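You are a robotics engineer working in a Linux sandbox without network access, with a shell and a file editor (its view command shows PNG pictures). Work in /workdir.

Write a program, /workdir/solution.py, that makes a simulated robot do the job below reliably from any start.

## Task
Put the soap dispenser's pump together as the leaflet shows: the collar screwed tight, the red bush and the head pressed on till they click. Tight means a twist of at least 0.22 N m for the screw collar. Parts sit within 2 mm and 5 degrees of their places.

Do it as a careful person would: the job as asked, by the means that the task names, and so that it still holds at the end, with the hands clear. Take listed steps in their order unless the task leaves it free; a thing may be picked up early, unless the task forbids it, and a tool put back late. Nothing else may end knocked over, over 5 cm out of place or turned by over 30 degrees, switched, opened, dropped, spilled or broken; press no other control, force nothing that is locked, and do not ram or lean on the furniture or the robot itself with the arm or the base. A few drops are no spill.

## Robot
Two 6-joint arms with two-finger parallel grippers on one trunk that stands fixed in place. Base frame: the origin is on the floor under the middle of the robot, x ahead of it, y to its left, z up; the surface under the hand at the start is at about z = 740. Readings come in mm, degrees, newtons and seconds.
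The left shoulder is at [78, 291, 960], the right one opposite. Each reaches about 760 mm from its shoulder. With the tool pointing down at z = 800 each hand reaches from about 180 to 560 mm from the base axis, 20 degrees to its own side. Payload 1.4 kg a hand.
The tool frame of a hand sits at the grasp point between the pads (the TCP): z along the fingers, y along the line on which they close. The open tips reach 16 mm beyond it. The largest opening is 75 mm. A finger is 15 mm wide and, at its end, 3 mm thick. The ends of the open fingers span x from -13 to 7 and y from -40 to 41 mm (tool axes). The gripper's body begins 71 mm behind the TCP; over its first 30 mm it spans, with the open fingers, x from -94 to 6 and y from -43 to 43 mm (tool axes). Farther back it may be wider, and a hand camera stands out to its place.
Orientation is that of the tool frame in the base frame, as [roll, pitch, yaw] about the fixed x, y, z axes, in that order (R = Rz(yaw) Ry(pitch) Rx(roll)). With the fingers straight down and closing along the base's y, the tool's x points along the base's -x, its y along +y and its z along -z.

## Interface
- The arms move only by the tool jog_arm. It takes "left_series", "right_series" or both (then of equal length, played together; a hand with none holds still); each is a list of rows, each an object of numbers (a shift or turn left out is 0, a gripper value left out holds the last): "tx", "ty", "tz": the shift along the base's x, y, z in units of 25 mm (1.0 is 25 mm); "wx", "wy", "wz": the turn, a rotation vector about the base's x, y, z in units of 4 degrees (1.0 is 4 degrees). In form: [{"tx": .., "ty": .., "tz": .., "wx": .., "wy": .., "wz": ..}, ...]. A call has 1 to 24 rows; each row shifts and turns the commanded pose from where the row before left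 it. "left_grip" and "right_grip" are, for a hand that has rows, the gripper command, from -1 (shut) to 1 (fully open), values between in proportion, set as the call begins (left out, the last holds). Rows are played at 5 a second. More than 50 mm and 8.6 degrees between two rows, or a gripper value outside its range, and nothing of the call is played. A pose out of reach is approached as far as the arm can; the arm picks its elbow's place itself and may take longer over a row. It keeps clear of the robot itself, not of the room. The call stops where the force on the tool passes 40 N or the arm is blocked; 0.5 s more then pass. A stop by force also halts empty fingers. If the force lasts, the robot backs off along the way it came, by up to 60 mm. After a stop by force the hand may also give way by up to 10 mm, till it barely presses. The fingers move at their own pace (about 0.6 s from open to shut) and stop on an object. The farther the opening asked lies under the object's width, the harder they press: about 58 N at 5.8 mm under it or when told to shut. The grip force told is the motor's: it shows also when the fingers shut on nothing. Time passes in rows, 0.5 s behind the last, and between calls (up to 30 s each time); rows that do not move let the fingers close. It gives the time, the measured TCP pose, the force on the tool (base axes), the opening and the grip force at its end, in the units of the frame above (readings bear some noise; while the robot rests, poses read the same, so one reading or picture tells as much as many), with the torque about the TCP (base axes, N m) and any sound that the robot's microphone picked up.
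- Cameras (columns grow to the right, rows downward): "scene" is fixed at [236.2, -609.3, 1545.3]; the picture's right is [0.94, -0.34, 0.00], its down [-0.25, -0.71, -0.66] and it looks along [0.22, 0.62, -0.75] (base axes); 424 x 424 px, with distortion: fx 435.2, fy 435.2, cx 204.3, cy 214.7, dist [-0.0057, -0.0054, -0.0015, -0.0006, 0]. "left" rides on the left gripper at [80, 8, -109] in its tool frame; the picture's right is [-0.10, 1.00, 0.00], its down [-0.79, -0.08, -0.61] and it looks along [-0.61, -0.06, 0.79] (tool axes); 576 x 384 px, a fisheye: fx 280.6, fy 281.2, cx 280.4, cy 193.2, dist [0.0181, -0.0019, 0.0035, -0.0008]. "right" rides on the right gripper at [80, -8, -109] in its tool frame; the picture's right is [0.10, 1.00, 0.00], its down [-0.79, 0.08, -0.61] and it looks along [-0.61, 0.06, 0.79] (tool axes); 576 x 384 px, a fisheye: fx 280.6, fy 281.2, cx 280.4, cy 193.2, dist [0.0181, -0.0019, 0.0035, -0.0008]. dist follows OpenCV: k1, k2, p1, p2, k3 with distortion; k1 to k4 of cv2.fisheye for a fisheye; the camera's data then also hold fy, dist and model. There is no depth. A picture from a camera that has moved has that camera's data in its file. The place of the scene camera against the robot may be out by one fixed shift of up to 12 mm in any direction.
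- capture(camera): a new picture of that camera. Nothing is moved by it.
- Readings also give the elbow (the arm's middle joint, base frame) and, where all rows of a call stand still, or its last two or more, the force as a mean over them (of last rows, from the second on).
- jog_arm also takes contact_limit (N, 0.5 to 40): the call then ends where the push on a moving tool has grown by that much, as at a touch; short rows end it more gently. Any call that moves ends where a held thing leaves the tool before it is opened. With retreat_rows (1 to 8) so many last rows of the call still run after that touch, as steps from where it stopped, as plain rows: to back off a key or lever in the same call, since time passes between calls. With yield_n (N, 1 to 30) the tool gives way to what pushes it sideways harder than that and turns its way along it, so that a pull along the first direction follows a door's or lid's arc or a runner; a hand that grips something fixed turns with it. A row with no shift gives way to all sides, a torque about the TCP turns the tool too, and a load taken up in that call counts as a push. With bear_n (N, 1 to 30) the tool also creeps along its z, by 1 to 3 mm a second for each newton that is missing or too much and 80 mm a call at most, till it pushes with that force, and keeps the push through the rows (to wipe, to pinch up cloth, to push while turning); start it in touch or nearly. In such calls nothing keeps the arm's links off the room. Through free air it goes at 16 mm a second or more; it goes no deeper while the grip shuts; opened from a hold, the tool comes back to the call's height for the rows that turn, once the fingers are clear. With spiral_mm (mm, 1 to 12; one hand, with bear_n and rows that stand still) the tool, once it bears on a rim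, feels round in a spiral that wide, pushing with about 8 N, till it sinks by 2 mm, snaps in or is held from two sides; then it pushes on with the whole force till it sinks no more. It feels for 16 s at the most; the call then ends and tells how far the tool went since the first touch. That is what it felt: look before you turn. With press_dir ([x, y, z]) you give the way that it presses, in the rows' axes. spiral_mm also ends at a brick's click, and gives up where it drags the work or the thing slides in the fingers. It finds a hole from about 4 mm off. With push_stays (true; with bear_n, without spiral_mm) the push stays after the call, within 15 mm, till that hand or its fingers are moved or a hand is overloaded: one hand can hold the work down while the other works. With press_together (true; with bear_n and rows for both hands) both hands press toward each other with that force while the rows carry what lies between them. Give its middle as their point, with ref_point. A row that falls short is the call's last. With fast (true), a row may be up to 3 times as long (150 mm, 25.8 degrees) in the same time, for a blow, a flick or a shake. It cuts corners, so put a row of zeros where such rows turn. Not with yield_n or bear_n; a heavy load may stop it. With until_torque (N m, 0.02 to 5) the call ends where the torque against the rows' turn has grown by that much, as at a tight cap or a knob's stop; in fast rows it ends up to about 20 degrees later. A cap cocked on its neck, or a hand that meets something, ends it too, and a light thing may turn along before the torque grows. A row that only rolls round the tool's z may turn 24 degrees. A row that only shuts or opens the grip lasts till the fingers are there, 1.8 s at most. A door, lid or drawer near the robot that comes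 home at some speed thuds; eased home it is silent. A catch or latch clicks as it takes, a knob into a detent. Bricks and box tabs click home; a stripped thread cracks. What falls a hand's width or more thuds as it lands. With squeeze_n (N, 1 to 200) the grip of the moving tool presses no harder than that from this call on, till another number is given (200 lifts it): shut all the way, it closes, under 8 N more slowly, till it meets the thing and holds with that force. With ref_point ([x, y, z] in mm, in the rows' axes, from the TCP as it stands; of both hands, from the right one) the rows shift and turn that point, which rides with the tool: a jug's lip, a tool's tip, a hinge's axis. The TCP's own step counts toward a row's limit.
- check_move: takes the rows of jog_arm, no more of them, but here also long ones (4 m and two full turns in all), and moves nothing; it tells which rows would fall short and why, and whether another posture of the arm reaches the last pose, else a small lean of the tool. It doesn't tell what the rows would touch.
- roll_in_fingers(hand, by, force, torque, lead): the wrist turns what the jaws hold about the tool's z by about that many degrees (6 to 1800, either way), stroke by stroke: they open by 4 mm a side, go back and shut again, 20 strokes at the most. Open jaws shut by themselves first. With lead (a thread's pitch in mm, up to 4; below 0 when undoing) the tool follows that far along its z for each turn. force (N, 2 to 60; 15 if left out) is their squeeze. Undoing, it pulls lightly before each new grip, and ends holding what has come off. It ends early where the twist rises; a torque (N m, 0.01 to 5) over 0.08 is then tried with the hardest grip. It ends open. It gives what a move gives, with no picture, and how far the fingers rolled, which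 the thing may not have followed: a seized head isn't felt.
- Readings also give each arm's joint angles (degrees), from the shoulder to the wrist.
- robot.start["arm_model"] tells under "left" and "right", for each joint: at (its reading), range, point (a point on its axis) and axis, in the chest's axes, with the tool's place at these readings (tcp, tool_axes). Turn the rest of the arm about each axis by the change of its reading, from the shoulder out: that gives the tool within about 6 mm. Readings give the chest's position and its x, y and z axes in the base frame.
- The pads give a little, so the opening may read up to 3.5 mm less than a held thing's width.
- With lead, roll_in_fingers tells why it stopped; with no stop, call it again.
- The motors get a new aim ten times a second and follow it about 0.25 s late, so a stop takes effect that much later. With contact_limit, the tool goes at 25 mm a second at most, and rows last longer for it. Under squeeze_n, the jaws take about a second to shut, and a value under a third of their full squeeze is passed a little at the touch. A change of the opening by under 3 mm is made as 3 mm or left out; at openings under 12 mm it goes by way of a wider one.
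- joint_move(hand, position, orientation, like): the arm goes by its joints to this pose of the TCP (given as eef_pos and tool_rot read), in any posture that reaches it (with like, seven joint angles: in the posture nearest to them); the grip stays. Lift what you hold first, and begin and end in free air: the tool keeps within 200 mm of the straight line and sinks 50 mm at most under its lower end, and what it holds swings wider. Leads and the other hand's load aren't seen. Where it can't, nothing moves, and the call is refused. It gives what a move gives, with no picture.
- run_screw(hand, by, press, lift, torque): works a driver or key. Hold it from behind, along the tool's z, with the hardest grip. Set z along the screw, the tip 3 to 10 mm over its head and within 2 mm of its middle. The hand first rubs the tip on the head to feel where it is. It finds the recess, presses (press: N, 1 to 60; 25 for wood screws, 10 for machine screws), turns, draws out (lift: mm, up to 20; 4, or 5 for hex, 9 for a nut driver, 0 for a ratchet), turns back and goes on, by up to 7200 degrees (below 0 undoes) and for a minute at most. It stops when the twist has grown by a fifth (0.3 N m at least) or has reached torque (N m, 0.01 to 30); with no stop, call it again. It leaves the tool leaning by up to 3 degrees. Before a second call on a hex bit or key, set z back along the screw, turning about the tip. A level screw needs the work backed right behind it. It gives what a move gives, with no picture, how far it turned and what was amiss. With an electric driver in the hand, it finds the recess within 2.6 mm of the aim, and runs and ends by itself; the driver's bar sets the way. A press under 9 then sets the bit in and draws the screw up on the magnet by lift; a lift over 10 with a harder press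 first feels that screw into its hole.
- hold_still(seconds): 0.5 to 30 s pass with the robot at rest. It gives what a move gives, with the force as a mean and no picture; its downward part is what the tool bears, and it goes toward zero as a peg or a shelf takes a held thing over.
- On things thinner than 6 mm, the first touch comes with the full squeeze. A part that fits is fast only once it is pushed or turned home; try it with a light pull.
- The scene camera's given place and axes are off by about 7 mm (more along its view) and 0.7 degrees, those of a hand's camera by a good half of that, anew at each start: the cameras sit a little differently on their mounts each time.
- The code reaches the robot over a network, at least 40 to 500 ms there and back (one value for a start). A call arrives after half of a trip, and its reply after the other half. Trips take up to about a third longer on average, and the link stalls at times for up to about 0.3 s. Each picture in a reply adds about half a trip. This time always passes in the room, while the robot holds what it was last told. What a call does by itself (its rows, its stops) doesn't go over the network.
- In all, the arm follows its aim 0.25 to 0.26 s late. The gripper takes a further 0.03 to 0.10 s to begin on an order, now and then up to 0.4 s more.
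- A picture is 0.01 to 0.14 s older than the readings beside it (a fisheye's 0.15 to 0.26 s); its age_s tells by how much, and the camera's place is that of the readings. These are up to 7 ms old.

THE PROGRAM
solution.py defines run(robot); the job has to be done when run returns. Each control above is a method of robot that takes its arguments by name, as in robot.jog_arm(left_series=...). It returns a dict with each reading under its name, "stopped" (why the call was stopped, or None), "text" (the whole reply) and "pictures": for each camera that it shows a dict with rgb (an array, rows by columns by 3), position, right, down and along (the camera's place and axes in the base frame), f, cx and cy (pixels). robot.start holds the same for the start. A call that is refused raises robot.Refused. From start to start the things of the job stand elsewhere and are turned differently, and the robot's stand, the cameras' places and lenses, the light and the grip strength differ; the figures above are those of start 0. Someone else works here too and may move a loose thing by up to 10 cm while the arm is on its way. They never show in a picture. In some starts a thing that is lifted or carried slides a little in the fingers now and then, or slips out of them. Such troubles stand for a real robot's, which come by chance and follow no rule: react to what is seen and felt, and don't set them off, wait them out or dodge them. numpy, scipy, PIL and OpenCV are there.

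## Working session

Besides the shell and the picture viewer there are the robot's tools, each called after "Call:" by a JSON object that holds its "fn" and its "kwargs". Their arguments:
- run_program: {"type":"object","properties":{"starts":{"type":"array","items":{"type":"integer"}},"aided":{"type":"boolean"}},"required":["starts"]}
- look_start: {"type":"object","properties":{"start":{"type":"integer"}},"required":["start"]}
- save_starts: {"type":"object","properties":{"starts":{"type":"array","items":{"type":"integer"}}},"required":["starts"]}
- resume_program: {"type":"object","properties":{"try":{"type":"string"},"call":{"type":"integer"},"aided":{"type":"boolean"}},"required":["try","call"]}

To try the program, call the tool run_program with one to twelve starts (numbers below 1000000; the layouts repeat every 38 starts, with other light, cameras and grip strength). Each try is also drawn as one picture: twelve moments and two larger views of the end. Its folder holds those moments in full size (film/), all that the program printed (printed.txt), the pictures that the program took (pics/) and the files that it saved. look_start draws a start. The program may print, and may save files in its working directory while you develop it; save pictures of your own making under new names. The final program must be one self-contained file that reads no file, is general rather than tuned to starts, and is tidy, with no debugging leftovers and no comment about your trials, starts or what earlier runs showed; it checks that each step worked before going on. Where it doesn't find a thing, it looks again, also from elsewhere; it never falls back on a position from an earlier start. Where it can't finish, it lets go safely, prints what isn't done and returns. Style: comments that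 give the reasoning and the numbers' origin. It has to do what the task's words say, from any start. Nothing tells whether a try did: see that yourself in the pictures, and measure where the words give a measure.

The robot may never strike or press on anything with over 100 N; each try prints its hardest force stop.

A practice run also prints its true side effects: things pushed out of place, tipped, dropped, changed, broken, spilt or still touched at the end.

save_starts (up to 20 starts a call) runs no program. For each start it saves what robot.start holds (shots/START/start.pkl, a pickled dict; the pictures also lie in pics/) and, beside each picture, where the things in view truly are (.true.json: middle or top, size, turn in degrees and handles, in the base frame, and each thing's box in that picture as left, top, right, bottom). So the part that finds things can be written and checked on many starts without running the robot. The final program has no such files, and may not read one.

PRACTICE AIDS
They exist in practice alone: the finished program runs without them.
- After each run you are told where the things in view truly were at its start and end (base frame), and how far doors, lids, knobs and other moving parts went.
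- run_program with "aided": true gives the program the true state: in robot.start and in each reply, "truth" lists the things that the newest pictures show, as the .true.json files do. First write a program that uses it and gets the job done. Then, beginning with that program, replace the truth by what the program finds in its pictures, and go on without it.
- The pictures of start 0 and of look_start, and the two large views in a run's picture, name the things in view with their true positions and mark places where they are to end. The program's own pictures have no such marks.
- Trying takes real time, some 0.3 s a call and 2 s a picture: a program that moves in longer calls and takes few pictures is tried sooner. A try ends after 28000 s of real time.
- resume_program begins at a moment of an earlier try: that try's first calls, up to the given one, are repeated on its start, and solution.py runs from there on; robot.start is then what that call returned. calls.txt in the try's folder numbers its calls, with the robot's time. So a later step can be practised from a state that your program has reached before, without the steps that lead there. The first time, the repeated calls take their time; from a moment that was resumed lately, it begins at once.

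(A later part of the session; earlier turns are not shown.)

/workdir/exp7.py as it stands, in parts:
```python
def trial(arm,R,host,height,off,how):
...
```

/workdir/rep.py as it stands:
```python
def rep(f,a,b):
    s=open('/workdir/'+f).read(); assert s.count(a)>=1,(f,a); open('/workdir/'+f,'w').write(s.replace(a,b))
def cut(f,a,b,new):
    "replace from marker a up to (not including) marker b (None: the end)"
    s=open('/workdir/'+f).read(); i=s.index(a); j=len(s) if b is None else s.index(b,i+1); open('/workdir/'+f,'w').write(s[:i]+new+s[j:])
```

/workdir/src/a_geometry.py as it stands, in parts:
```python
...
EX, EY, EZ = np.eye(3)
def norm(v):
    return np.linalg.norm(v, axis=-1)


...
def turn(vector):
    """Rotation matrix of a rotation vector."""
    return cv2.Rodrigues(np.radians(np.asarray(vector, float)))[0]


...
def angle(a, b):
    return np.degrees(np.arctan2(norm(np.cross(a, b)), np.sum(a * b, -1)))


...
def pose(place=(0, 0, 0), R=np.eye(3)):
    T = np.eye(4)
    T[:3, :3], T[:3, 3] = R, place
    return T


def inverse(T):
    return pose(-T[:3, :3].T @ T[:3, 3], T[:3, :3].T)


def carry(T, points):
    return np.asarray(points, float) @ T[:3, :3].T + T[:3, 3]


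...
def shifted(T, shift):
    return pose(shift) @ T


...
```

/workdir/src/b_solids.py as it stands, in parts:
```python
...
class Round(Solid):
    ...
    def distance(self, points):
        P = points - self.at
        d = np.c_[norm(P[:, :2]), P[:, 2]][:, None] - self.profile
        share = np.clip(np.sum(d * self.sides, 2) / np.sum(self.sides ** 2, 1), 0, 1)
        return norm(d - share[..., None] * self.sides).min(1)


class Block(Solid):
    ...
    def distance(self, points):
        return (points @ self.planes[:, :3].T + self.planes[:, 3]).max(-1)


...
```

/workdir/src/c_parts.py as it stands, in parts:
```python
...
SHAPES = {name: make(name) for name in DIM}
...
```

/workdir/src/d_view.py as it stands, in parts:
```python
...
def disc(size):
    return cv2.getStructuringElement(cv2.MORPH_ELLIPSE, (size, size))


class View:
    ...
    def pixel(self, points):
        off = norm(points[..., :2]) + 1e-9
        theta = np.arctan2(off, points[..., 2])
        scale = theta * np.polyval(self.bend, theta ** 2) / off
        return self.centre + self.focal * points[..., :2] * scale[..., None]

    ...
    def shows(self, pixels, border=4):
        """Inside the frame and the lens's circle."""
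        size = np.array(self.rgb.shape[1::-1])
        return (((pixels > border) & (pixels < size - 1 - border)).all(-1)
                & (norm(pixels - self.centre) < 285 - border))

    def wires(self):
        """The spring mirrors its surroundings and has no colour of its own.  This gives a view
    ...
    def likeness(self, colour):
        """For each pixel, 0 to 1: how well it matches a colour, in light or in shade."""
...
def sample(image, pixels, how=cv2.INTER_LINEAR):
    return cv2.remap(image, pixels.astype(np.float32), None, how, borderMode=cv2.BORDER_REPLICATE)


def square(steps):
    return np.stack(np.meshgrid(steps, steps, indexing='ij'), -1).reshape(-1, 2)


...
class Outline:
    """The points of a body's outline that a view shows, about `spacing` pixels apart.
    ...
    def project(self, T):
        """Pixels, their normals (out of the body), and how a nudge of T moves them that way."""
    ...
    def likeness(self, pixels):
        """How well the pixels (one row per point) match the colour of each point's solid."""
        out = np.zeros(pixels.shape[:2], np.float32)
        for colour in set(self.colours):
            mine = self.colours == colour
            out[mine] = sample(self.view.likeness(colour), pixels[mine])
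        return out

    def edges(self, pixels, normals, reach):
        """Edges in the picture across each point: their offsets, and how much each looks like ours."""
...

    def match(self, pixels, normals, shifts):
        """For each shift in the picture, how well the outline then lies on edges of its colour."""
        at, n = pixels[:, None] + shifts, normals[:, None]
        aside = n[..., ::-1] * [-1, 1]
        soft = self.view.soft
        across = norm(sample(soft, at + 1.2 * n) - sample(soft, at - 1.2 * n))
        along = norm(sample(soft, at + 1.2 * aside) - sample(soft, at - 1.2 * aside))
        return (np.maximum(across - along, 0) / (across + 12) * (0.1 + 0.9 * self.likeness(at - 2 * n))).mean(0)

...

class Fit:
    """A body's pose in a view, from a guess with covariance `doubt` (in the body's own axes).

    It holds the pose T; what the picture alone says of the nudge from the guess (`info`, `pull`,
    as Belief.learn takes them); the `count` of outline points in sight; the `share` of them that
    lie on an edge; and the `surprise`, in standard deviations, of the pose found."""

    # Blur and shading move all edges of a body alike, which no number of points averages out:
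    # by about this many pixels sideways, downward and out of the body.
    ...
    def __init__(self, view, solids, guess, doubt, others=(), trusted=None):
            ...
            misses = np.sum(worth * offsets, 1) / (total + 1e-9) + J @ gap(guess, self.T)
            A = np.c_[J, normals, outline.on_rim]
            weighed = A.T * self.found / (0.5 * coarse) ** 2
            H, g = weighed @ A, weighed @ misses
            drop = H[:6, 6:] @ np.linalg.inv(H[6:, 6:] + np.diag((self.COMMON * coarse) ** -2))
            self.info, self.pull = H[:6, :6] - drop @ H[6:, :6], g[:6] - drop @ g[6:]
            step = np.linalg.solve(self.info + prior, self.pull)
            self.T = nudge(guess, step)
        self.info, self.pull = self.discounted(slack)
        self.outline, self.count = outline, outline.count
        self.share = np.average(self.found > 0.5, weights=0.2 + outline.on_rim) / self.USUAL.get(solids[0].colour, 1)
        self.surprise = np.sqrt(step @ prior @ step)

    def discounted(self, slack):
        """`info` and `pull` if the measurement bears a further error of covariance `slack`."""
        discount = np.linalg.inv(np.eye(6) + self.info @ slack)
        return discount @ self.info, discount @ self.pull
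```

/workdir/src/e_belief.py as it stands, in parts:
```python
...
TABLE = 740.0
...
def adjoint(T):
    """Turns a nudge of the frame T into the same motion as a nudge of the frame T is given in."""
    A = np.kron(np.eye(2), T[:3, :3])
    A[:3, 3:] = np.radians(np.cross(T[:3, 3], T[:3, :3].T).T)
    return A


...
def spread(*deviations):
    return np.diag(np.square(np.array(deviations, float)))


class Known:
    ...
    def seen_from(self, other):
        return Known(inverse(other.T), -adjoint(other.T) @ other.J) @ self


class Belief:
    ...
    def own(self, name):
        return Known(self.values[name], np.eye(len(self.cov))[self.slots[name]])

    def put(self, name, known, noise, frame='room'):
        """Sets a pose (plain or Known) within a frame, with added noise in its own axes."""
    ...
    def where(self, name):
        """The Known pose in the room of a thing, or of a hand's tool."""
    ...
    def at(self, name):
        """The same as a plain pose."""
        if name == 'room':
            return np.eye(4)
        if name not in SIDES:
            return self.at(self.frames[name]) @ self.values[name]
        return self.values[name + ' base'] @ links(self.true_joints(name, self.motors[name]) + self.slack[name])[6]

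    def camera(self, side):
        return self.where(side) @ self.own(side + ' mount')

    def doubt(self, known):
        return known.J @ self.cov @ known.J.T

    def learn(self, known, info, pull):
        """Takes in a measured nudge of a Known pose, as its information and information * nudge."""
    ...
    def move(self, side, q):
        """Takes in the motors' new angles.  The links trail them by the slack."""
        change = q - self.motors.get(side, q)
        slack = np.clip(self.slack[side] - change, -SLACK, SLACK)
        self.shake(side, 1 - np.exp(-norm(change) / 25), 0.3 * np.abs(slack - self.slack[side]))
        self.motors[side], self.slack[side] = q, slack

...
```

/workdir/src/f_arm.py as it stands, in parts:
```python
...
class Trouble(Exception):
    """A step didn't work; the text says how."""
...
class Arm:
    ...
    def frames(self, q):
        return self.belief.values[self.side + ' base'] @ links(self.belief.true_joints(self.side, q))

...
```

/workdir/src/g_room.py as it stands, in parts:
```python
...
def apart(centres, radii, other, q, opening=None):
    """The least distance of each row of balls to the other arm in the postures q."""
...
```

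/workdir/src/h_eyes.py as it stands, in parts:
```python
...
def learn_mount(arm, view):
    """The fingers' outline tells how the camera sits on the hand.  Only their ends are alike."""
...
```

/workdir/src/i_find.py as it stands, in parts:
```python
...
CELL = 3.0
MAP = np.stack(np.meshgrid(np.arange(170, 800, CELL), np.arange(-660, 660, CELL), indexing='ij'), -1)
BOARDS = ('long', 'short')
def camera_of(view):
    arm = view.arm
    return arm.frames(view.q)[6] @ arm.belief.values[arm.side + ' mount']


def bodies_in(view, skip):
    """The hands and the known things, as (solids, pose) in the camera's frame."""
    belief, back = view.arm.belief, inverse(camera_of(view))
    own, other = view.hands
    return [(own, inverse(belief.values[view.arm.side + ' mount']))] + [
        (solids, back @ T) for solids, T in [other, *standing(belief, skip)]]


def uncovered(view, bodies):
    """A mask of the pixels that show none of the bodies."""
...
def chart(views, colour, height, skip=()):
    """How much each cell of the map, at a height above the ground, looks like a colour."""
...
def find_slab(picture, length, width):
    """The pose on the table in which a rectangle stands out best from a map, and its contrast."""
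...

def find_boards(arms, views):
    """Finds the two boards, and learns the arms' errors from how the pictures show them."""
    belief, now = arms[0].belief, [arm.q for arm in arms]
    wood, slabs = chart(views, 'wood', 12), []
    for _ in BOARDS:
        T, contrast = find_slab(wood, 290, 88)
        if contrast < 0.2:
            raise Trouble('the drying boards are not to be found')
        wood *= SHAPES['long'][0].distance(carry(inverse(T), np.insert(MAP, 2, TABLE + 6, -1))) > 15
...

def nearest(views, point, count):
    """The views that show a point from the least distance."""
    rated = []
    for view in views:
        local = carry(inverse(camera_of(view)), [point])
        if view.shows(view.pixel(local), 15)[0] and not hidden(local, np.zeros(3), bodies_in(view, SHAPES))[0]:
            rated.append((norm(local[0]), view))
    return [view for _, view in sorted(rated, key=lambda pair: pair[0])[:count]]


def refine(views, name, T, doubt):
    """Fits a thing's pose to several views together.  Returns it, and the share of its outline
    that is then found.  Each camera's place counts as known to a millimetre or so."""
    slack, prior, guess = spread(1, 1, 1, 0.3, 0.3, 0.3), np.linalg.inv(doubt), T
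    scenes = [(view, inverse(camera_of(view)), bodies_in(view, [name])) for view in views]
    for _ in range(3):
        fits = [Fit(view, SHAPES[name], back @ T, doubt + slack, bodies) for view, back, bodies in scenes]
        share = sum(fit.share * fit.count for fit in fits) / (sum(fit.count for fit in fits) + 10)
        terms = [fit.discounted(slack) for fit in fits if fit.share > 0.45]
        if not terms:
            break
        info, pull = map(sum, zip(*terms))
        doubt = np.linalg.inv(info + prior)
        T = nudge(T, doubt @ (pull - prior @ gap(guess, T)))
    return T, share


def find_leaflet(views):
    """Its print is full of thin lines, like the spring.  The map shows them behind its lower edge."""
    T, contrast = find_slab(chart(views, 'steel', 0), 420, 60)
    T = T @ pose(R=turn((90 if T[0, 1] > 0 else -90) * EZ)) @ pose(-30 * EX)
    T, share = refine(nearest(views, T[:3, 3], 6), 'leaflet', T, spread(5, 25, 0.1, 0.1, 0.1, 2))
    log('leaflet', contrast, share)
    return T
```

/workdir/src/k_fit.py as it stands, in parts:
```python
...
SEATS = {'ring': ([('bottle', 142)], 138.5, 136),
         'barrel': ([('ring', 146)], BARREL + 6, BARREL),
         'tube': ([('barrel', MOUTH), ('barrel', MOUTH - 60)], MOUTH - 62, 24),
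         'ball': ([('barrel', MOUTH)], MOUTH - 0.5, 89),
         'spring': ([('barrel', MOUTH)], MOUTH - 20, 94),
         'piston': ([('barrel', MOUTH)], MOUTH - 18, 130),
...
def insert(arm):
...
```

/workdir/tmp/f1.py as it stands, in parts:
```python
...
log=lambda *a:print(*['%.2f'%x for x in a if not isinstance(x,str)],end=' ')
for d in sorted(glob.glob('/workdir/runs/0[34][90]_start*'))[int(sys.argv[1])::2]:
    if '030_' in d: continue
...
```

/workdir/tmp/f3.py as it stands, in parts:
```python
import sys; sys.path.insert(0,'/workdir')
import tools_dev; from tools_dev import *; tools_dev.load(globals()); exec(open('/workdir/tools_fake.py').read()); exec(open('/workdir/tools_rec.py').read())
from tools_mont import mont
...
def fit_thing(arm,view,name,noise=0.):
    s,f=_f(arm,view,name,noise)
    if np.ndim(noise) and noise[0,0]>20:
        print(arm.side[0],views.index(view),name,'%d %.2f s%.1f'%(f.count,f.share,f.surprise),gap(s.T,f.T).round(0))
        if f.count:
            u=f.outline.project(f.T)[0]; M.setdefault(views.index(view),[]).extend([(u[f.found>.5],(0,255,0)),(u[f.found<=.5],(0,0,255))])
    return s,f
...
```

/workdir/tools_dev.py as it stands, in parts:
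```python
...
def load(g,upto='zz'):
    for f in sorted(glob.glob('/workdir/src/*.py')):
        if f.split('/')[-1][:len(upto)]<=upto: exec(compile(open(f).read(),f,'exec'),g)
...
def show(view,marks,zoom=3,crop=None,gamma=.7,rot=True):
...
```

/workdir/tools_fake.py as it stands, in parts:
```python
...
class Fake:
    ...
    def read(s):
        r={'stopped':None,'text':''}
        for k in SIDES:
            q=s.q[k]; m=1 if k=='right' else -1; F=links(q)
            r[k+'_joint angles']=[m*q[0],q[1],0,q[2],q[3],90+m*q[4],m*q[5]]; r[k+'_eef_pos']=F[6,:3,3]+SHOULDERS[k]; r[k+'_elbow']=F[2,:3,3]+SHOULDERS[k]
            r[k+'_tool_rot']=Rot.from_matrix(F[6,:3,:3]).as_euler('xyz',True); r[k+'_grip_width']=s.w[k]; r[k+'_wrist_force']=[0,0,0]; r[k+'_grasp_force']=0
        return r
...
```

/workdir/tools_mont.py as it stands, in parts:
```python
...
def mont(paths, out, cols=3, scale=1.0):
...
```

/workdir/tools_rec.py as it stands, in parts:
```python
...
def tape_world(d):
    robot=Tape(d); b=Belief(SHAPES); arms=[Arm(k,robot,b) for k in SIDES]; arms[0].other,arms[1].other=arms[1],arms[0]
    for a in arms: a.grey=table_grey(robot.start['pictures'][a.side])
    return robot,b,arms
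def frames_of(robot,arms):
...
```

View /workdir/tmp/m.png

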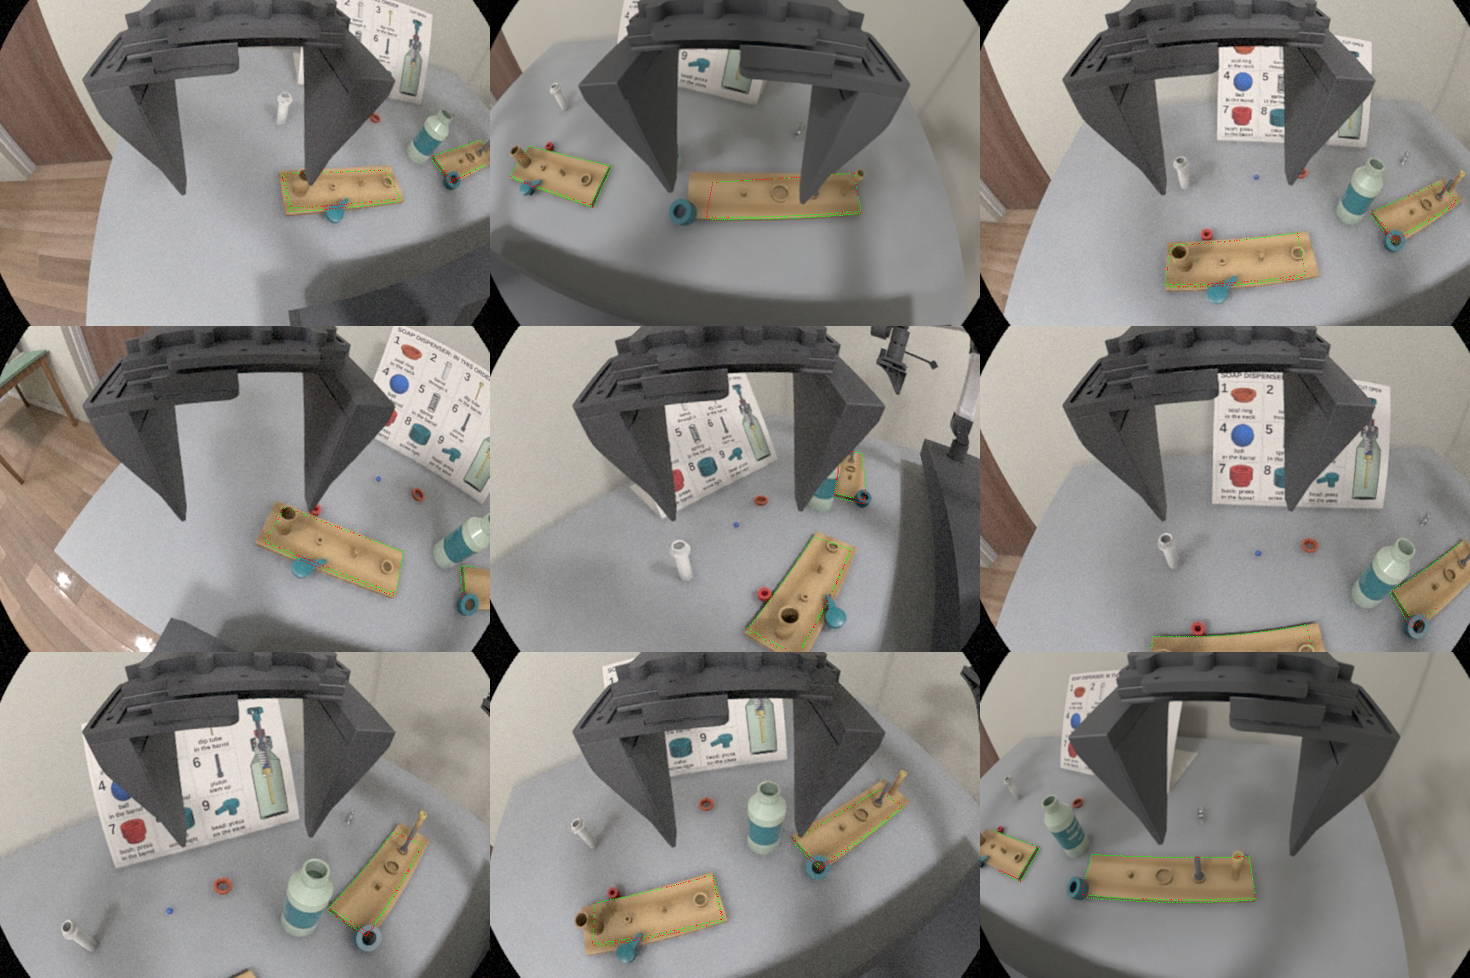

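```bash
cd /workdir; export OMP_NUM_THREADS=1; cp -r src tmp/src_bak3; python3 - <<'E'
from rep import *
cut('src/i_find.py','def find_boards(','def nearest(','''def rough_fit(view, name):
    """A fit of a board with a long reach: each point of its outline is drawn to the best step from
    wood to no wood within 30 pixels.  Teaches the belief, and returns (points that were
    already within 5 pixels, points in sight)."""
    belief = view.arm.belief
    belief.move(view.arm.side, view.q)
    seen, bodies = belief.where(name).seen_from(belief.camera(view.arm.side)), bodies_in(view, BOARDS)
    outline = Outline(view, SHAPES[name][:1], seen.T, bodies, 4.0, on_rim)
    if outline.count < 20:
        return 0, 0
    pixels, normals, J = outline.project(seen.T)
    t = np.arange(-36, 37)
    line = pixels[:, None] + normals[:, None] * t[:, None]
    wood = outline.likeness(line)
    bare = (1 - wood) * view.shows(line) * sample(uncovered(view, bodies), line)
    step = (cv2.blur(wood, (7, 1))[:, 3:-9] * cv2.blur(bare, (7, 1))[:, 9:-3]) * (1 - np.abs(t[6:-6]) / 100)
    misses, found = t[6:-6][step.argmax(1)], step.max(1) > 0.35
    slack = spread(5, 5, 5, 1.5, 1.5, 1.5)
    prior, left = np.linalg.inv(belief.doubt(seen) + slack), 0 * misses
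    for scale in (16, 8, 4, 4):
        weighed = J.T * found / (1 + (left / scale) ** 2) ** 2 / 6 ** 2
        left = misses - J @ np.linalg.solve(weighed @ J + prior, weighed @ misses)
    belief.learn(seen, *discounted(weighed @ J, weighed @ misses, slack))
    return np.sum(found & (np.abs(misses) < 5)), outline.count


def find_boards(arms, views):
    """Finds the two boards, and learns the arms' errors from how the pictures show them."""
    belief, now = arms[0].belief, [arm.q for arm in arms]
    wood, slabs = chart(views, 'wood', 12), []
    for _ in BOARDS:
        T, contrast = find_slab(wood, 290, 88)
        if contrast < 0.2:
            raise Trouble('the drying boards are not to be found')
        wood *= SHAPES['long'][0].distance(carry(inverse(T), np.insert(MAP, 2, TABLE + 6, -1))) > 15
        slabs.append(T)

    # Which board is which shows in its length.  The first fits start far off, so each round
    # hands on its poses, but not its trust in them.
    blank, trials = copy.deepcopy((belief.values, belief.cov)), []
    for order in (slabs, slabs[::-1]):
        belief.values = copy.deepcopy(blank[0])
        for _ in range(4):
            belief.cov = blank[1].copy()
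            for name, T in zip(BOARDS, order):
                belief.put(name, belief.values.get(name, T), spread(25, 25, 0.1, 0.1, 0.1, 3))
            share = np.divide(*np.sum([rough_fit(view, name) for view in views for name in BOARDS], 0))
        log('rough', share)
        trials.append((share, belief.values, belief.cov))
    _, belief.values, belief.cov = max(trials, key=lambda trial: trial[0])

    def support(name, T):
        belief.put(name, T, 0)
        share = refine(nearest(views, T.T[:3, 3], 5), name, T.T, spread(2, 2, 2, 0.5, 0.5, 0.5), 1)[1]
        log('support', name, share)
        return share

    def calibrate(mm):
        slack = spread(*[mm] * 3, *[mm / 4] * 3)
        for view in views:
            belief.move(view.arm.side, view.q)
            for name in BOARDS:
                seen, fit = fit_thing(view.arm, view, name, slack)
                if fit.count > 60 and fit.share > 0.7 and fit.surprise < 4:
                    belief.learn(seen, *discounted(fit.info, fit.pull, slack))

    # Which way round each lies shows in its pegs.
    for name in BOARDS:
        half = pose(R=turn(180 * EZ))
        if support(name, belief.own(name)) > support(name, belief.own(name) @ half):
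            belief.put(name, belief.own(name) @ half, 0)
    calibrate(2)
    calibrate(0.5)
    for arm, q in zip(arms, now):
        belief.move(arm.side, q)


''')
rep('src/i_find.py','def refine(views, name, T, doubt):','def refine(views, name, T, doubt, rounds=3):')
rep('src/i_find.py','    for _ in range(3):\n        fits','    for _ in range(rounds):\n        fits')
rep('src/i_find.py','fit.discounted(slack) for','discounted(fit.info, fit.pull, slack) for')
cut('src/d_view.py','\n    def discounted(',None,'')
rep('src/d_view.py','self.discounted(slack)','discounted(self.info, self.pull, slack)')
rep('src/d_view.py','class Fit:','''def discounted(info, pull, slack):
    """A measurement's information and pull, if it bears a further error of covariance `slack`."""
    discount = np.linalg.inv(np.eye(6) + info @ slack)
    return discount @ info, discount @ pull


class Fit:''')
E
(python3 tmp/f1.py 0 > tmp/o0.txt 2>&1 &  python3 tmp/f1.py 1 > tmp/o1.txt 2>&1; wait); cat tmp/o0.txt tmp/o1.txt
```

```text
9_start1 0.91 0.69 0.80 0.91 0.72 0.92 0.31 0.93 8.0 2.3 [-7.0, -4.0, 0] [-3.0, -3.0, 0] leaf [-3. -5.] -1
_start11 0.92 0.68 0.83 0.91 0.73 0.87 0.30 0.94 8.2 2.5 [-2.0, 4.0, 0] [-4.0, 5.0, 0] leaf [1. 6.] 1
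_start13 0.69 0.90 0.72 0.84 0.80 0.90 0.28 0.70 6.9 2.5 [-17.0, -6.0, 0] [-13.0, -5.0, 0] leaf [-20.   7.] -3
_start19 0.79 0.94 0.77 0.86 0.84 0.96 0.30 0.88 8.7 2.7 [-2.0, -2.0, 0] [-1.0, -0.0, 0] leaf [ 4. -5.] -2
_start22 0.92 0.78 0.75 0.82 0.79 0.95 0.23 0.79 8.2 2.3 [-1.0, -5.0, -1] [6.0, -6.0, -1] leaf [  4. -11.] -1
9_start6 0.89 0.76 0.82 0.88 0.79 0.93 0.31 0.93 8.9 3.6 [-2.0, -3.0, 0] [0.0, -1.0, 0] leaf [ 2. -4.] -1
0_start2 0.94 0.73 0.82 0.89 0.78 0.96 0.31 0.92 8.2 2.8 [-2.0, -5.0, 0] [0.0, -4.0, 0] leaf [ 1. -5.] -1
_start29 0.92 0.78 0.80 0.89 0.72 0.87 0.31 0.94 8.3 2.7 [0.0, 1.0, 0] [1.0, 2.0, 0] leaf [2. 1.] -1
_start33 0.72 0.93 0.77 0.87 0.82 0.97 0.28 0.81 7.6 2.4 [-1.0, -4.0, 0] [2.0, -0.0, 0] leaf [ 4. -4.] -1
0_start5 0.93 0.74 0.76 0.88 0.77 0.83 0.27 0.65 7.8 2.5 [-3.0, 2.0, 0] [-6.0, 2.0, 0] leaf [-8. 29.] -1
_start60 0.92 0.72 0.78 0.85 0.83 0.98 0.25 0.84 8.3 2.2 [0.0, -5.0, -1] [7.0, -5.0, -1] leaf [  5. -11.] -1
0_start9 0.62 0.89 0.74 0.84 0.76 0.91 0.26 0.64 10.6 2.3 [8.0, -0.0, 0] [6.0, 0.0, 0] leaf [1. 1.] -1
9_start0 0.73 0.95 0.81 0.90 0.77 0.97 0.22 0.82 7.8 2.4 [2.0, 0.0, 0] [2.0, 2.0, 0] leaf [4. 1.] 0
_start10 0.79 0.91 0.73 0.84 0.77 0.94 0.33 0.95 7.7 2.1 [1.0, -2.0, 0] [2.0, 1.0, 0] leaf [ 5. -3.] -1
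_start12 0.75 0.90 0.77 0.85 0.73 0.92 0.27 0.83 7.6 2.2 [-13.0, -3.0, 0] [-9.0, -2.0, 0] leaf [-7.  1.] 0
_start14 0.75 0.95 0.79 0.89 0.83 0.97 0.29 0.81 7.8 2.7 [7.0, -5.0, 0] [10.0, -4.0, 0] leaf [11. -7.] -1
_start21 0.71 0.84 0.75 0.84 0.66 0.86 0.25 0.95 7.5 2.1 [-10.0, -0.0, 0] [-6.0, -0.0, 0] leaf [-4. -2.] 0
9_start3 0.71 0.86 0.75 0.83 0.82 0.96 0.32 0.92 8.3 2.1 [-3.0, 2.0, 0] [-5.0, 2.0, 0] leaf [1. 3.] 0
_start15 0.73 0.90 0.70 0.81 0.79 0.97 0.30 0.89 8.5 2.4 [1.0, -3.0, 0] [1.0, -2.0, 0] leaf [ 5. -3.] 0
_start26 0.77 0.88 0.74 0.86 0.75 0.90 0.31 0.92 8.5 2.2 [-4.0, -2.0, 0] [-4.0, 0.0, 0] leaf [ 2. -2.] -1
_start32 0.80 0.94 0.80 0.86 0.81 0.97 0.25 0.81 8.0 2.5 [1.0, 0.0, 1] [1.0, 1.0, 0] leaf [4. 0.] 0
_start39 0.89 0.69 0.78 0.87 0.76 0.92 0.29 0.90 8.8 2.3 [-8.0, -5.0, 0] [-3.0, -4.0, -1] leaf [-4. -6.] -1
_start52 0.95 0.74 0.74 0.87 0.75 0.91 0.25 0.75 8.1 2.2 [6.0, -4.0, 0] [8.0, -3.0, 0] leaf [13. -4.] -1
0_start7 0.81 0.94 0.76 0.83 0.80 0.96 0.28 0.62 9.5 2.8 [2.0, 5.0, 1] [-3.0, 7.0, 1] leaf [14. 18.] -1
```

```bash
cd /workdir; export OMP_NUM_THREADS=1; python3 - <<'E'
from rep import *
rep('src/d_view.py','''    def match(self, pixels, normals, shifts):
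        """For each shift in the picture, how well the outline then lies on edges of its colour."""''','''    def match(self, pixels, normals, shifts, reach=1.2):
        """For each shift in the picture, how well the outline then lies on edges of its colour,
        give or take `reach` pixels."""''')
rep('src/d_view.py','''        across = norm(sample(soft, at + 1.2 * n) - sample(soft, at - 1.2 * n))
        along = norm(sample(soft, at + 1.2 * aside) - sample(soft, at - 1.2 * aside))
        return (np.maximum(across - along, 0) / (across + 12) * (0.1 + 0.9 * self.likeness(at - 2 * n))).mean(0)''','''        across, along = (norm(sample(soft, at + reach * d) - sample(soft, at - reach * d)) for d in (n, aside))
        colour = 0.1 + 0.9 * self.likeness(at - max(reach, 2) * n)
        return (np.maximum(across - along, 0) / (across + 12) * colour).mean(0)''')
s=open('src/i_find.py').read()
s+='''

def attitudes(name):
    """The ways in which a part may lie, as rotations some 30 degrees apart.  Long parts cannot
    lean, but need finer steps round the vertical."""
    if name in ('ring', 'bush', 'collar', 'head'):
        leans = [(tilt, max(1, round(12 * np.sin(np.radians(tilt))))) for tilt in range(0, 181, 30)]
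    else:
        leans = [(0, 1)] + [(85, 24)] * (name != 'ball')
    return [turn(360 * k / count * EZ) @ turn(tilt * EY) @ turn(spin * EZ) for tilt, count in leans
            for k in range(count) for spin in range(0, 360, 30 if name == 'head' else 360)]


def middle_of(name):
    return (max(solid.high for solid in SHAPES[name] if isinstance(solid, Round)) / 2) * EZ


def lowest(name, T):
    return min(carry(T, solid.edges[0])[:, 2].min() for solid in SHAPES[name])


def spots_of(views, name, skip):
    """Where the map shows a part's colour, at the height of its middle as it stands or lies."""
    solid, peaks = SHAPES[name][name == 'bottle'], []
    for height in (solid.middle[2], solid.radius)[:1 + (solid.middle[2] > 15)]:
        picture = cv2.GaussianBlur(chart(views, solid.colour, height, skip), (0, 0), 0.7 * solid.radius / CELL)
        tops = picture == cv2.dilate(picture, disc(11))
        peaks += zip(picture[tops], MAP[tops])
    spots = []
    for strength, spot in sorted(peaks, key=lambda peak: -peak[0])[:4]:
        if strength > 0.4 * max(peak[0] for peak in peaks) and all(norm(spot - other) > 8 for other in spots):
            spots.append(spot)
    return spots


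def likely_poses(views, name, spot, skip):
    """The poses, resting on the ground near a spot, whose outline fits the views best."""
    belief, solids, middle = views[0].arm.belief, SHAPES[name], middle_of(name)
    reach = 8 + middle[2] / 3
    shifts = np.array([(x, y, z) for x, y in square(np.linspace(-reach, reach, 11)) for z in (0, 6, 12)])
    rated, scenes = [], [(view, inverse(camera_of(view)), bodies_in(view, skip)) for view in views]
    for R in attitudes(name):
        T = pose(np.r_[spot, 0] - R @ middle, R)
        T, total, count = shifted(T, (TABLE - lowest(name, T)) * EZ), 0, 10
        for view, back, bodies in scenes:
            steel = solids[0].colour == 'steel'
            outline = Outline(view.wires() if steel else view, solids, back @ T, bodies, 4.0, on_rim if steel else None)
            if outline.count > 3:
                centre = carry(T, middle)
                moves = view.pixel(carry(back, centre + shifts)) - view.pixel(carry(back, centre))
                total += outline.count * outline.match(*outline.project(back @ T)[:2], moves, 2.2)
                count += outline.count
        rated.append((np.max(total) / count, shifted(T, shifts[np.argmax(total)])))
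    return sorted(rated, key=lambda pair: -pair[0])


def recognise(views, name):
    """The pose in which a part fits the views best, and the share of its outline found there."""
    belief, middle = views[0].arm.belief, pose(middle_of(name))
    skip = [other for other in belief.frames if other in SEATS and belief.frames[other] == 'room'] + [name]
    doubt, found = adjoint(middle) @ spread(2.5, 2.5, 2.5, 12, 12, 12) @ adjoint(middle).T, [(np.eye(4), 0)]
    for spot in spots_of(views, name, skip):
        near = nearest(views, np.r_[spot, TABLE + 15], 3)
        if near:
            rated = likely_poses(near, name, spot, skip)[:5]
            for score, T in rated:
                found.append(refine(near, name, T, doubt))
                log('   try', name, spot, '%.2f' % score, angle(T[:3, 2], EZ).round(), '->', angle(found[-1][0][:3, 2], EZ).round(), '%.2f' % found[-1][1])
    return max(found, key=lambda pair: pair[1])
'''
open('src/i_find.py','w').write(s)
E
cat > tmp/cache.py <<'E'
"caches the calibrated belief of each tape"
import sys; sys.path.insert(0,'/workdir')
import tools_dev; from tools_dev import *; tools_dev.load(globals()); exec(open('/workdir/tools_fake.py').read()); exec(open('/workdir/tools_rec.py').read())
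import os
from tools_mont import mont
TAPES=[d for d in sorted(glob.glob('/workdir/runs/0[34][90]_start*')) if '030_' not in d]
def world(d):
    global log
    robot,b,arms=tape_world(d); views=[]; it=frames_of(robot,arms); rest=[]; f='/workdir/tmp/cal_%s.pkl'%d.split('/')[-1]; T={}
    for a,v,tag,t in it:
        if tag in('start','survey'):
            views.append(v); T=t
            if not os.path.exists(f): learn_mount(a,v)
        else: v.tag=tag; v.truth=t; rest.append(v)
    if not os.path.exists(f):
        l=log; log=lambda *a:0
        find_boards(arms,views); b.put('leaflet',find_leaflet(views),spread(5,25,.1,.1,.1,2)); log=l; pickle.dump((b.values,b.cov,b.frames),open(f,'wb'))
    b.values,b.cov,b.frames=pickle.load(open(f,'rb'))
    return robot,b,arms,views,rest,T
def draw(view,name,T,size=150):
    o=Outline(view,SHAPES[name],inverse(camera_of(view))@T,bodies_in(view,SHAPES),3)
    if o.count<3: return np.zeros((size,size,3),np.uint8)
    return show(view,[(o.project(inverse(camera_of(view))@T)[0],(0,255,0))],size,crop=14)
E
cat > tmp/f4.py <<'E'
exec(open('/workdir/tmp/cache.py').read())
log=lambda *a:0
names=sys.argv[2:] or ['bottle','ring','barrel','ball','spring','bush','collar','head','tube','piston']
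for d in TAPES[int(sys.argv[1])::2]:
    robot,b,arms,views,rest,T=world(d); t0=time.time(); print(d[-8:],end=' ')
    off=np.mean([b.at(n)[:2,3]-T[n]['centre'][:2] for n in BOARDS],0)
    for n in names:
        P,share=recognise(views,n); t=T[n]; c=carry(P,middle_of(n)+13*EX*(n=='head'))-t['centre']-np.r_[off,0]; tilt=angle(P[:3,2],EZ)
        bad=norm(c)>10 or (abs(tilt-t['tilt'])>15 and n!='ball')
        print('%s %.2f'%(n[:3],share)+(' !!%s t%d/%d'%(c.round().astype(int),tilt,t['tilt']) if bad else ''),end=' | ')
        if share>.5: b.put(n,P,spread(2,2,2,3,3,3))
    print('%.0fs'%(time.time()-t0),flush=True)
E
(python3 tmp/f4.py 0 > tmp/o0.txt 2>&1 &  python3 tmp/f4.py 1 > tmp/o1.txt 2>&1; wait); cat tmp/o0.txt tmp/o1.txt | sed 's/  */ /g'
```

```text
Still running in the background as job /tmp/bash_jobs.1000/9c84b536bc0d (pid 6963).
```

```bash
cd /workdir; cat tmp/o0.txt tmp/o1.txt | sed 's/  */ /g'
```

```text
9_start0 bot 1.00 | rin 0.93 | bar 0.92 | bal 0.78 | spr 0.91 !![-184 -17 -10] t74/0 | bus 0.90 !![-2 0 -3] t17/180 | col 0.95 | hea 0.92 | tub 0.79 | pis 0.74 | 93s
_start10 bot 0.98 | rin 0.88 | bar 0.94 | bal 0.78 | spr 1.33 | bus 0.91 | col 0.93 | hea 0.91 | tub 0.88 | pis 0.77 | 90s
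_start12 bot 0.99 | rin 0.92 | bar 0.92 | bal 0.00 !![-587 -320 -740] t0/0 | spr 1.31 | bus 0.91 | col 0.93 | hea 0.90 | tub 0.18 !![ 56 16 -45] t98/0 | pis 0.85 | 93s
_start14 bot 0.97 | rin 0.74 !![1 0 3] t157/33 | bar 0.93 | bal 0.76 | spr 1.08 | bus 0.90 !![ 0 0 -3] t14/180 | col 0.95 | hea 0.92 | tub 0.92 | pis 0.77 | 97s
_start21 bot 0.99 | rin 0.81 | bar 0.87 | bal 0.75 | spr 0.96 !![-78 407 -3] t85/0 | bus 0.88 | col 0.93 | hea 0.85 | tub 0.81 | pis 0.78 | 91s
9_start1 bot 1.01 | rin 0.92 | bar 0.93 | bal 0.00 !![-472 -233 -752] t0/0 | spr 1.68 !![-12 -1 14] t95/90 | bus 0.81 !![ 1 -1 -3] t16/90 | col 0.95 | hea 0.91 | tub 0.23 !![ 31 26 -44] t58/0 | pis 0.87 | 95s
_start11 bot 1.04 | rin 0.94 | bar 0.87 | bal 0.75 | spr 1.70 | bus 0.85 !![0 0 2] t175/0 | col 0.95 | hea 0.88 | tub 0.77 !![10 1 -4] t5/0 | pis 0.87 | 88s
_start13 bot 0.97 | rin 0.83 !![-6 -1 7] t105/0 | bar 0.92 | bal 0.77 | spr 1.53 | bus 0.89 | col 0.91 | hea 0.92 | tub 0.77 | pis 0.72 | 88s
_start19 bot 0.98 | rin 0.90 | bar 0.94 | bal 0.77 | spr 1.25 | bus 0.92 | col 0.93 | hea 0.93 | tub 0.75 | pis 0.80 | 82s
_start22 bot 0.98 | rin 0.83 | bar 0.92 | bal 0.00 !![-532 -304 -752] t0/0 | spr 1.51 | bus 0.91 | col 0.93 | hea 0.89 | tub 0.64 | pis 0.80 | 81s
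```

```bash
cd /workdir; kill -- -$(cat /tmp/bash_jobs.1000/9c84b536bc0d/pid); export OMP_NUM_THREADS=1; cat > tmp/f5.py <<'E'
exec(open('/workdir/tmp/cache.py').read())
ims=[]
for arg in sys.argv[1:]:
    s,n=arg.split(':'); d=[d for d in TAPES if d.endswith('start'+s)][0]
    robot,b,arms,views,rest,T=world(d); print(arg,T[n]['centre'],T[n]['tilt'])
    if n!='bottle':
        l=log; log=lambda *a:0; b.put('bottle',recognise(views,'bottle')[0],spread(2,2,2,3,3,3)); log=l
    P,share=recognise(views,n); c=np.array(T[n]['centre'],float)
    for v in nearest(views,c,4):
        u=v.pixel(carry(inverse(camera_of(v)),[c]))[0].astype(int); lo=np.maximum(u-30,0); col=SHAPES[n][0].colour
        a=show(v,[],1,rot=False)[lo[1]:lo[1]+60,lo[0]:lo[0]+60]; m=(v.wires() if col=='steel' else v).likeness(col)[lo[1]:lo[1]+60,lo[0]:lo[0]+60]
        ims+=[cv2.resize(x,None,fx=3,fy=3)[::-1,::-1] for x in (a,np.dstack([255*m]*3).astype(np.uint8))]
    while len(ims)%8: ims.append(ims[-1]*0)
mont(ims,'/workdir/tmp/m.png',8,1)
E
python3 tmp/f5.py 12:ball 1:ball 22:ball 12:tube 0:spring 21:spring 2>&1 | cut -c1-90
```

```text
12:ball [598.0, 323.0, 746.0] 0
   try ball [593. 318.] 0.21 0.0 -> 2.0 0.66
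1:ball [477.0, 236.0, 758.0] 0
   try ball [476. 234.] 0.00 0.0 -> 0.0 0.00
22:ball [529.0, 309.0, 758.0] 0
   try ball [536. 303.] 0.00 0.0 -> 0.0 0.00
12:tube [602.0, -415.0, 789.0] 0
   try tube [ 629. -450.] 0.09 85.0 -> 85.0 0.17
   try tube [ 629. -450.] 0.08 85.0 -> 77.0 0.10
   try tube [ 629. -450.] 0.08 85.0 -> 88.0 0.07
   try tube [ 629. -450.] 0.08 85.0 -> 87.0 0.10
   try tube [ 629. -450.] 0.07 85.0 -> 85.0 0.13
   try tube [ 656. -474.] 0.07 85.0 -> 85.0 0.14
   try tube [ 656. -474.] 0.06 85.0 -> 89.0 0.10
   try tube [ 656. -474.] 0.06 85.0 -> 97.0 0.11
   try tube [ 656. -474.] 0.06 85.0 -> 85.0 0.10
   try tube [ 656. -474.] 0.05 85.0 -> 62.0 0.12
   try tube [ 629. -402.] 0.10 85.0 -> 85.0 0.14
   try tube [ 629. -402.] 0.09 85.0 -> 85.0 0.13
   try tube [ 629. -402.] 0.08 85.0 -> 85.0 0.12
   try tube [ 629. -402.] 0.08 85.0 -> 80.0 0.17
   try tube [ 629. -402.] 0.08 85.0 -> 85.0 0.09
   try tube [ 665. -390.] 0.08 85.0 -> 98.0 0.14
   try tube [ 665. -390.] 0.08 85.0 -> 85.0 0.10
   try tube [ 665. -390.] 0.07 85.0 -> 99.0 0.18
   try tube [ 665. -390.] 0.07 85.0 -> 85.0 0.08
   try tube [ 665. -390.] 0.07 85.0 -> 85.0 0.13
0:spring [603.0, 9.0, 758.0] 0
   try spring [494. 105.] 0.27 85.0 -> 84.0 0.86
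   try spring [494. 105.] 0.25 85.0 -> 93.0 0.61
   try spring [494. 105.] 0.24 0.0 -> 5.0 0.81
   try spring [494. 105.] 0.23 85.0 -> 86.0 0.64
   try spring [494. 105.] 0.22 85.0 -> 79.0 0.58
   try spring [ 527. -129.] 0.20 85.0 -> 84.0 0.79
   try spring [ 527. -129.] 0.20 85.0 -> 82.0 0.81
   try spring [ 527. -129.] 0.20 85.0 -> 91.0 0.79
   try spring [ 527. -129.] 0.18 85.0 -> 86.0 0.82
   try spring [ 527. -129.] 0.18 85.0 -> 94.0 0.73
   try spring [416.  -9.] 0.18 0.0 -> 8.0 0.89
   try spring [416.  -9.] 0.18 85.0 -> 75.0 0.91
   try spring [416.  -9.] 0.18 85.0 -> 74.0 0.70
   try spring [416.  -9.] 0.17 85.0 -> 81.0 0.86
   try spring [416.  -9.] 0.17 85.0 -> 71.0 0.74
21:spring [651.0, -329.0, 758.0] 0
   try spring [563.  72.] 0.25 85.0 -> 85.0 0.96
   try spring [563.  72.] 0.24 85.0 -> 75.0 0.93
   try spring [563.  72.] 0.24 85.0 -> 83.0 0.88
   try spring [563.  72.] 0.23 0.0 -> 17.0 0.88
   try spring [563.  72.] 0.22 85.0 -> 79.0 0.95
   try spring [ 551. -198.] 0.24 85.0 -> 73.0 0.81
   try spring [ 551. -198.] 0.24 85.0 -> 77.0 0.87
   try spring [ 551. -198.] 0.22 85.0 -> 69.0 0.86
   try spring [ 551. -198.] 0.22 85.0 -> 81.0 0.55
   try spring [ 551. -198.] 0.22 85.0 -> 85.0 0.00
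   try spring [ 467. -342.] 0.18 0.0 -> 9.0 0.84
   try spring [ 467. -342.] 0.18 85.0 -> 75.0 0.76
   try spring [ 467. -342.] 0.17 85.0 -> 87.0 0.79
   try spring [ 467. -342.] 0.17 85.0 -> 87.0 0.64
   try spring [ 467. -342.] 0.16 85.0 -> 81.0 0.71
```

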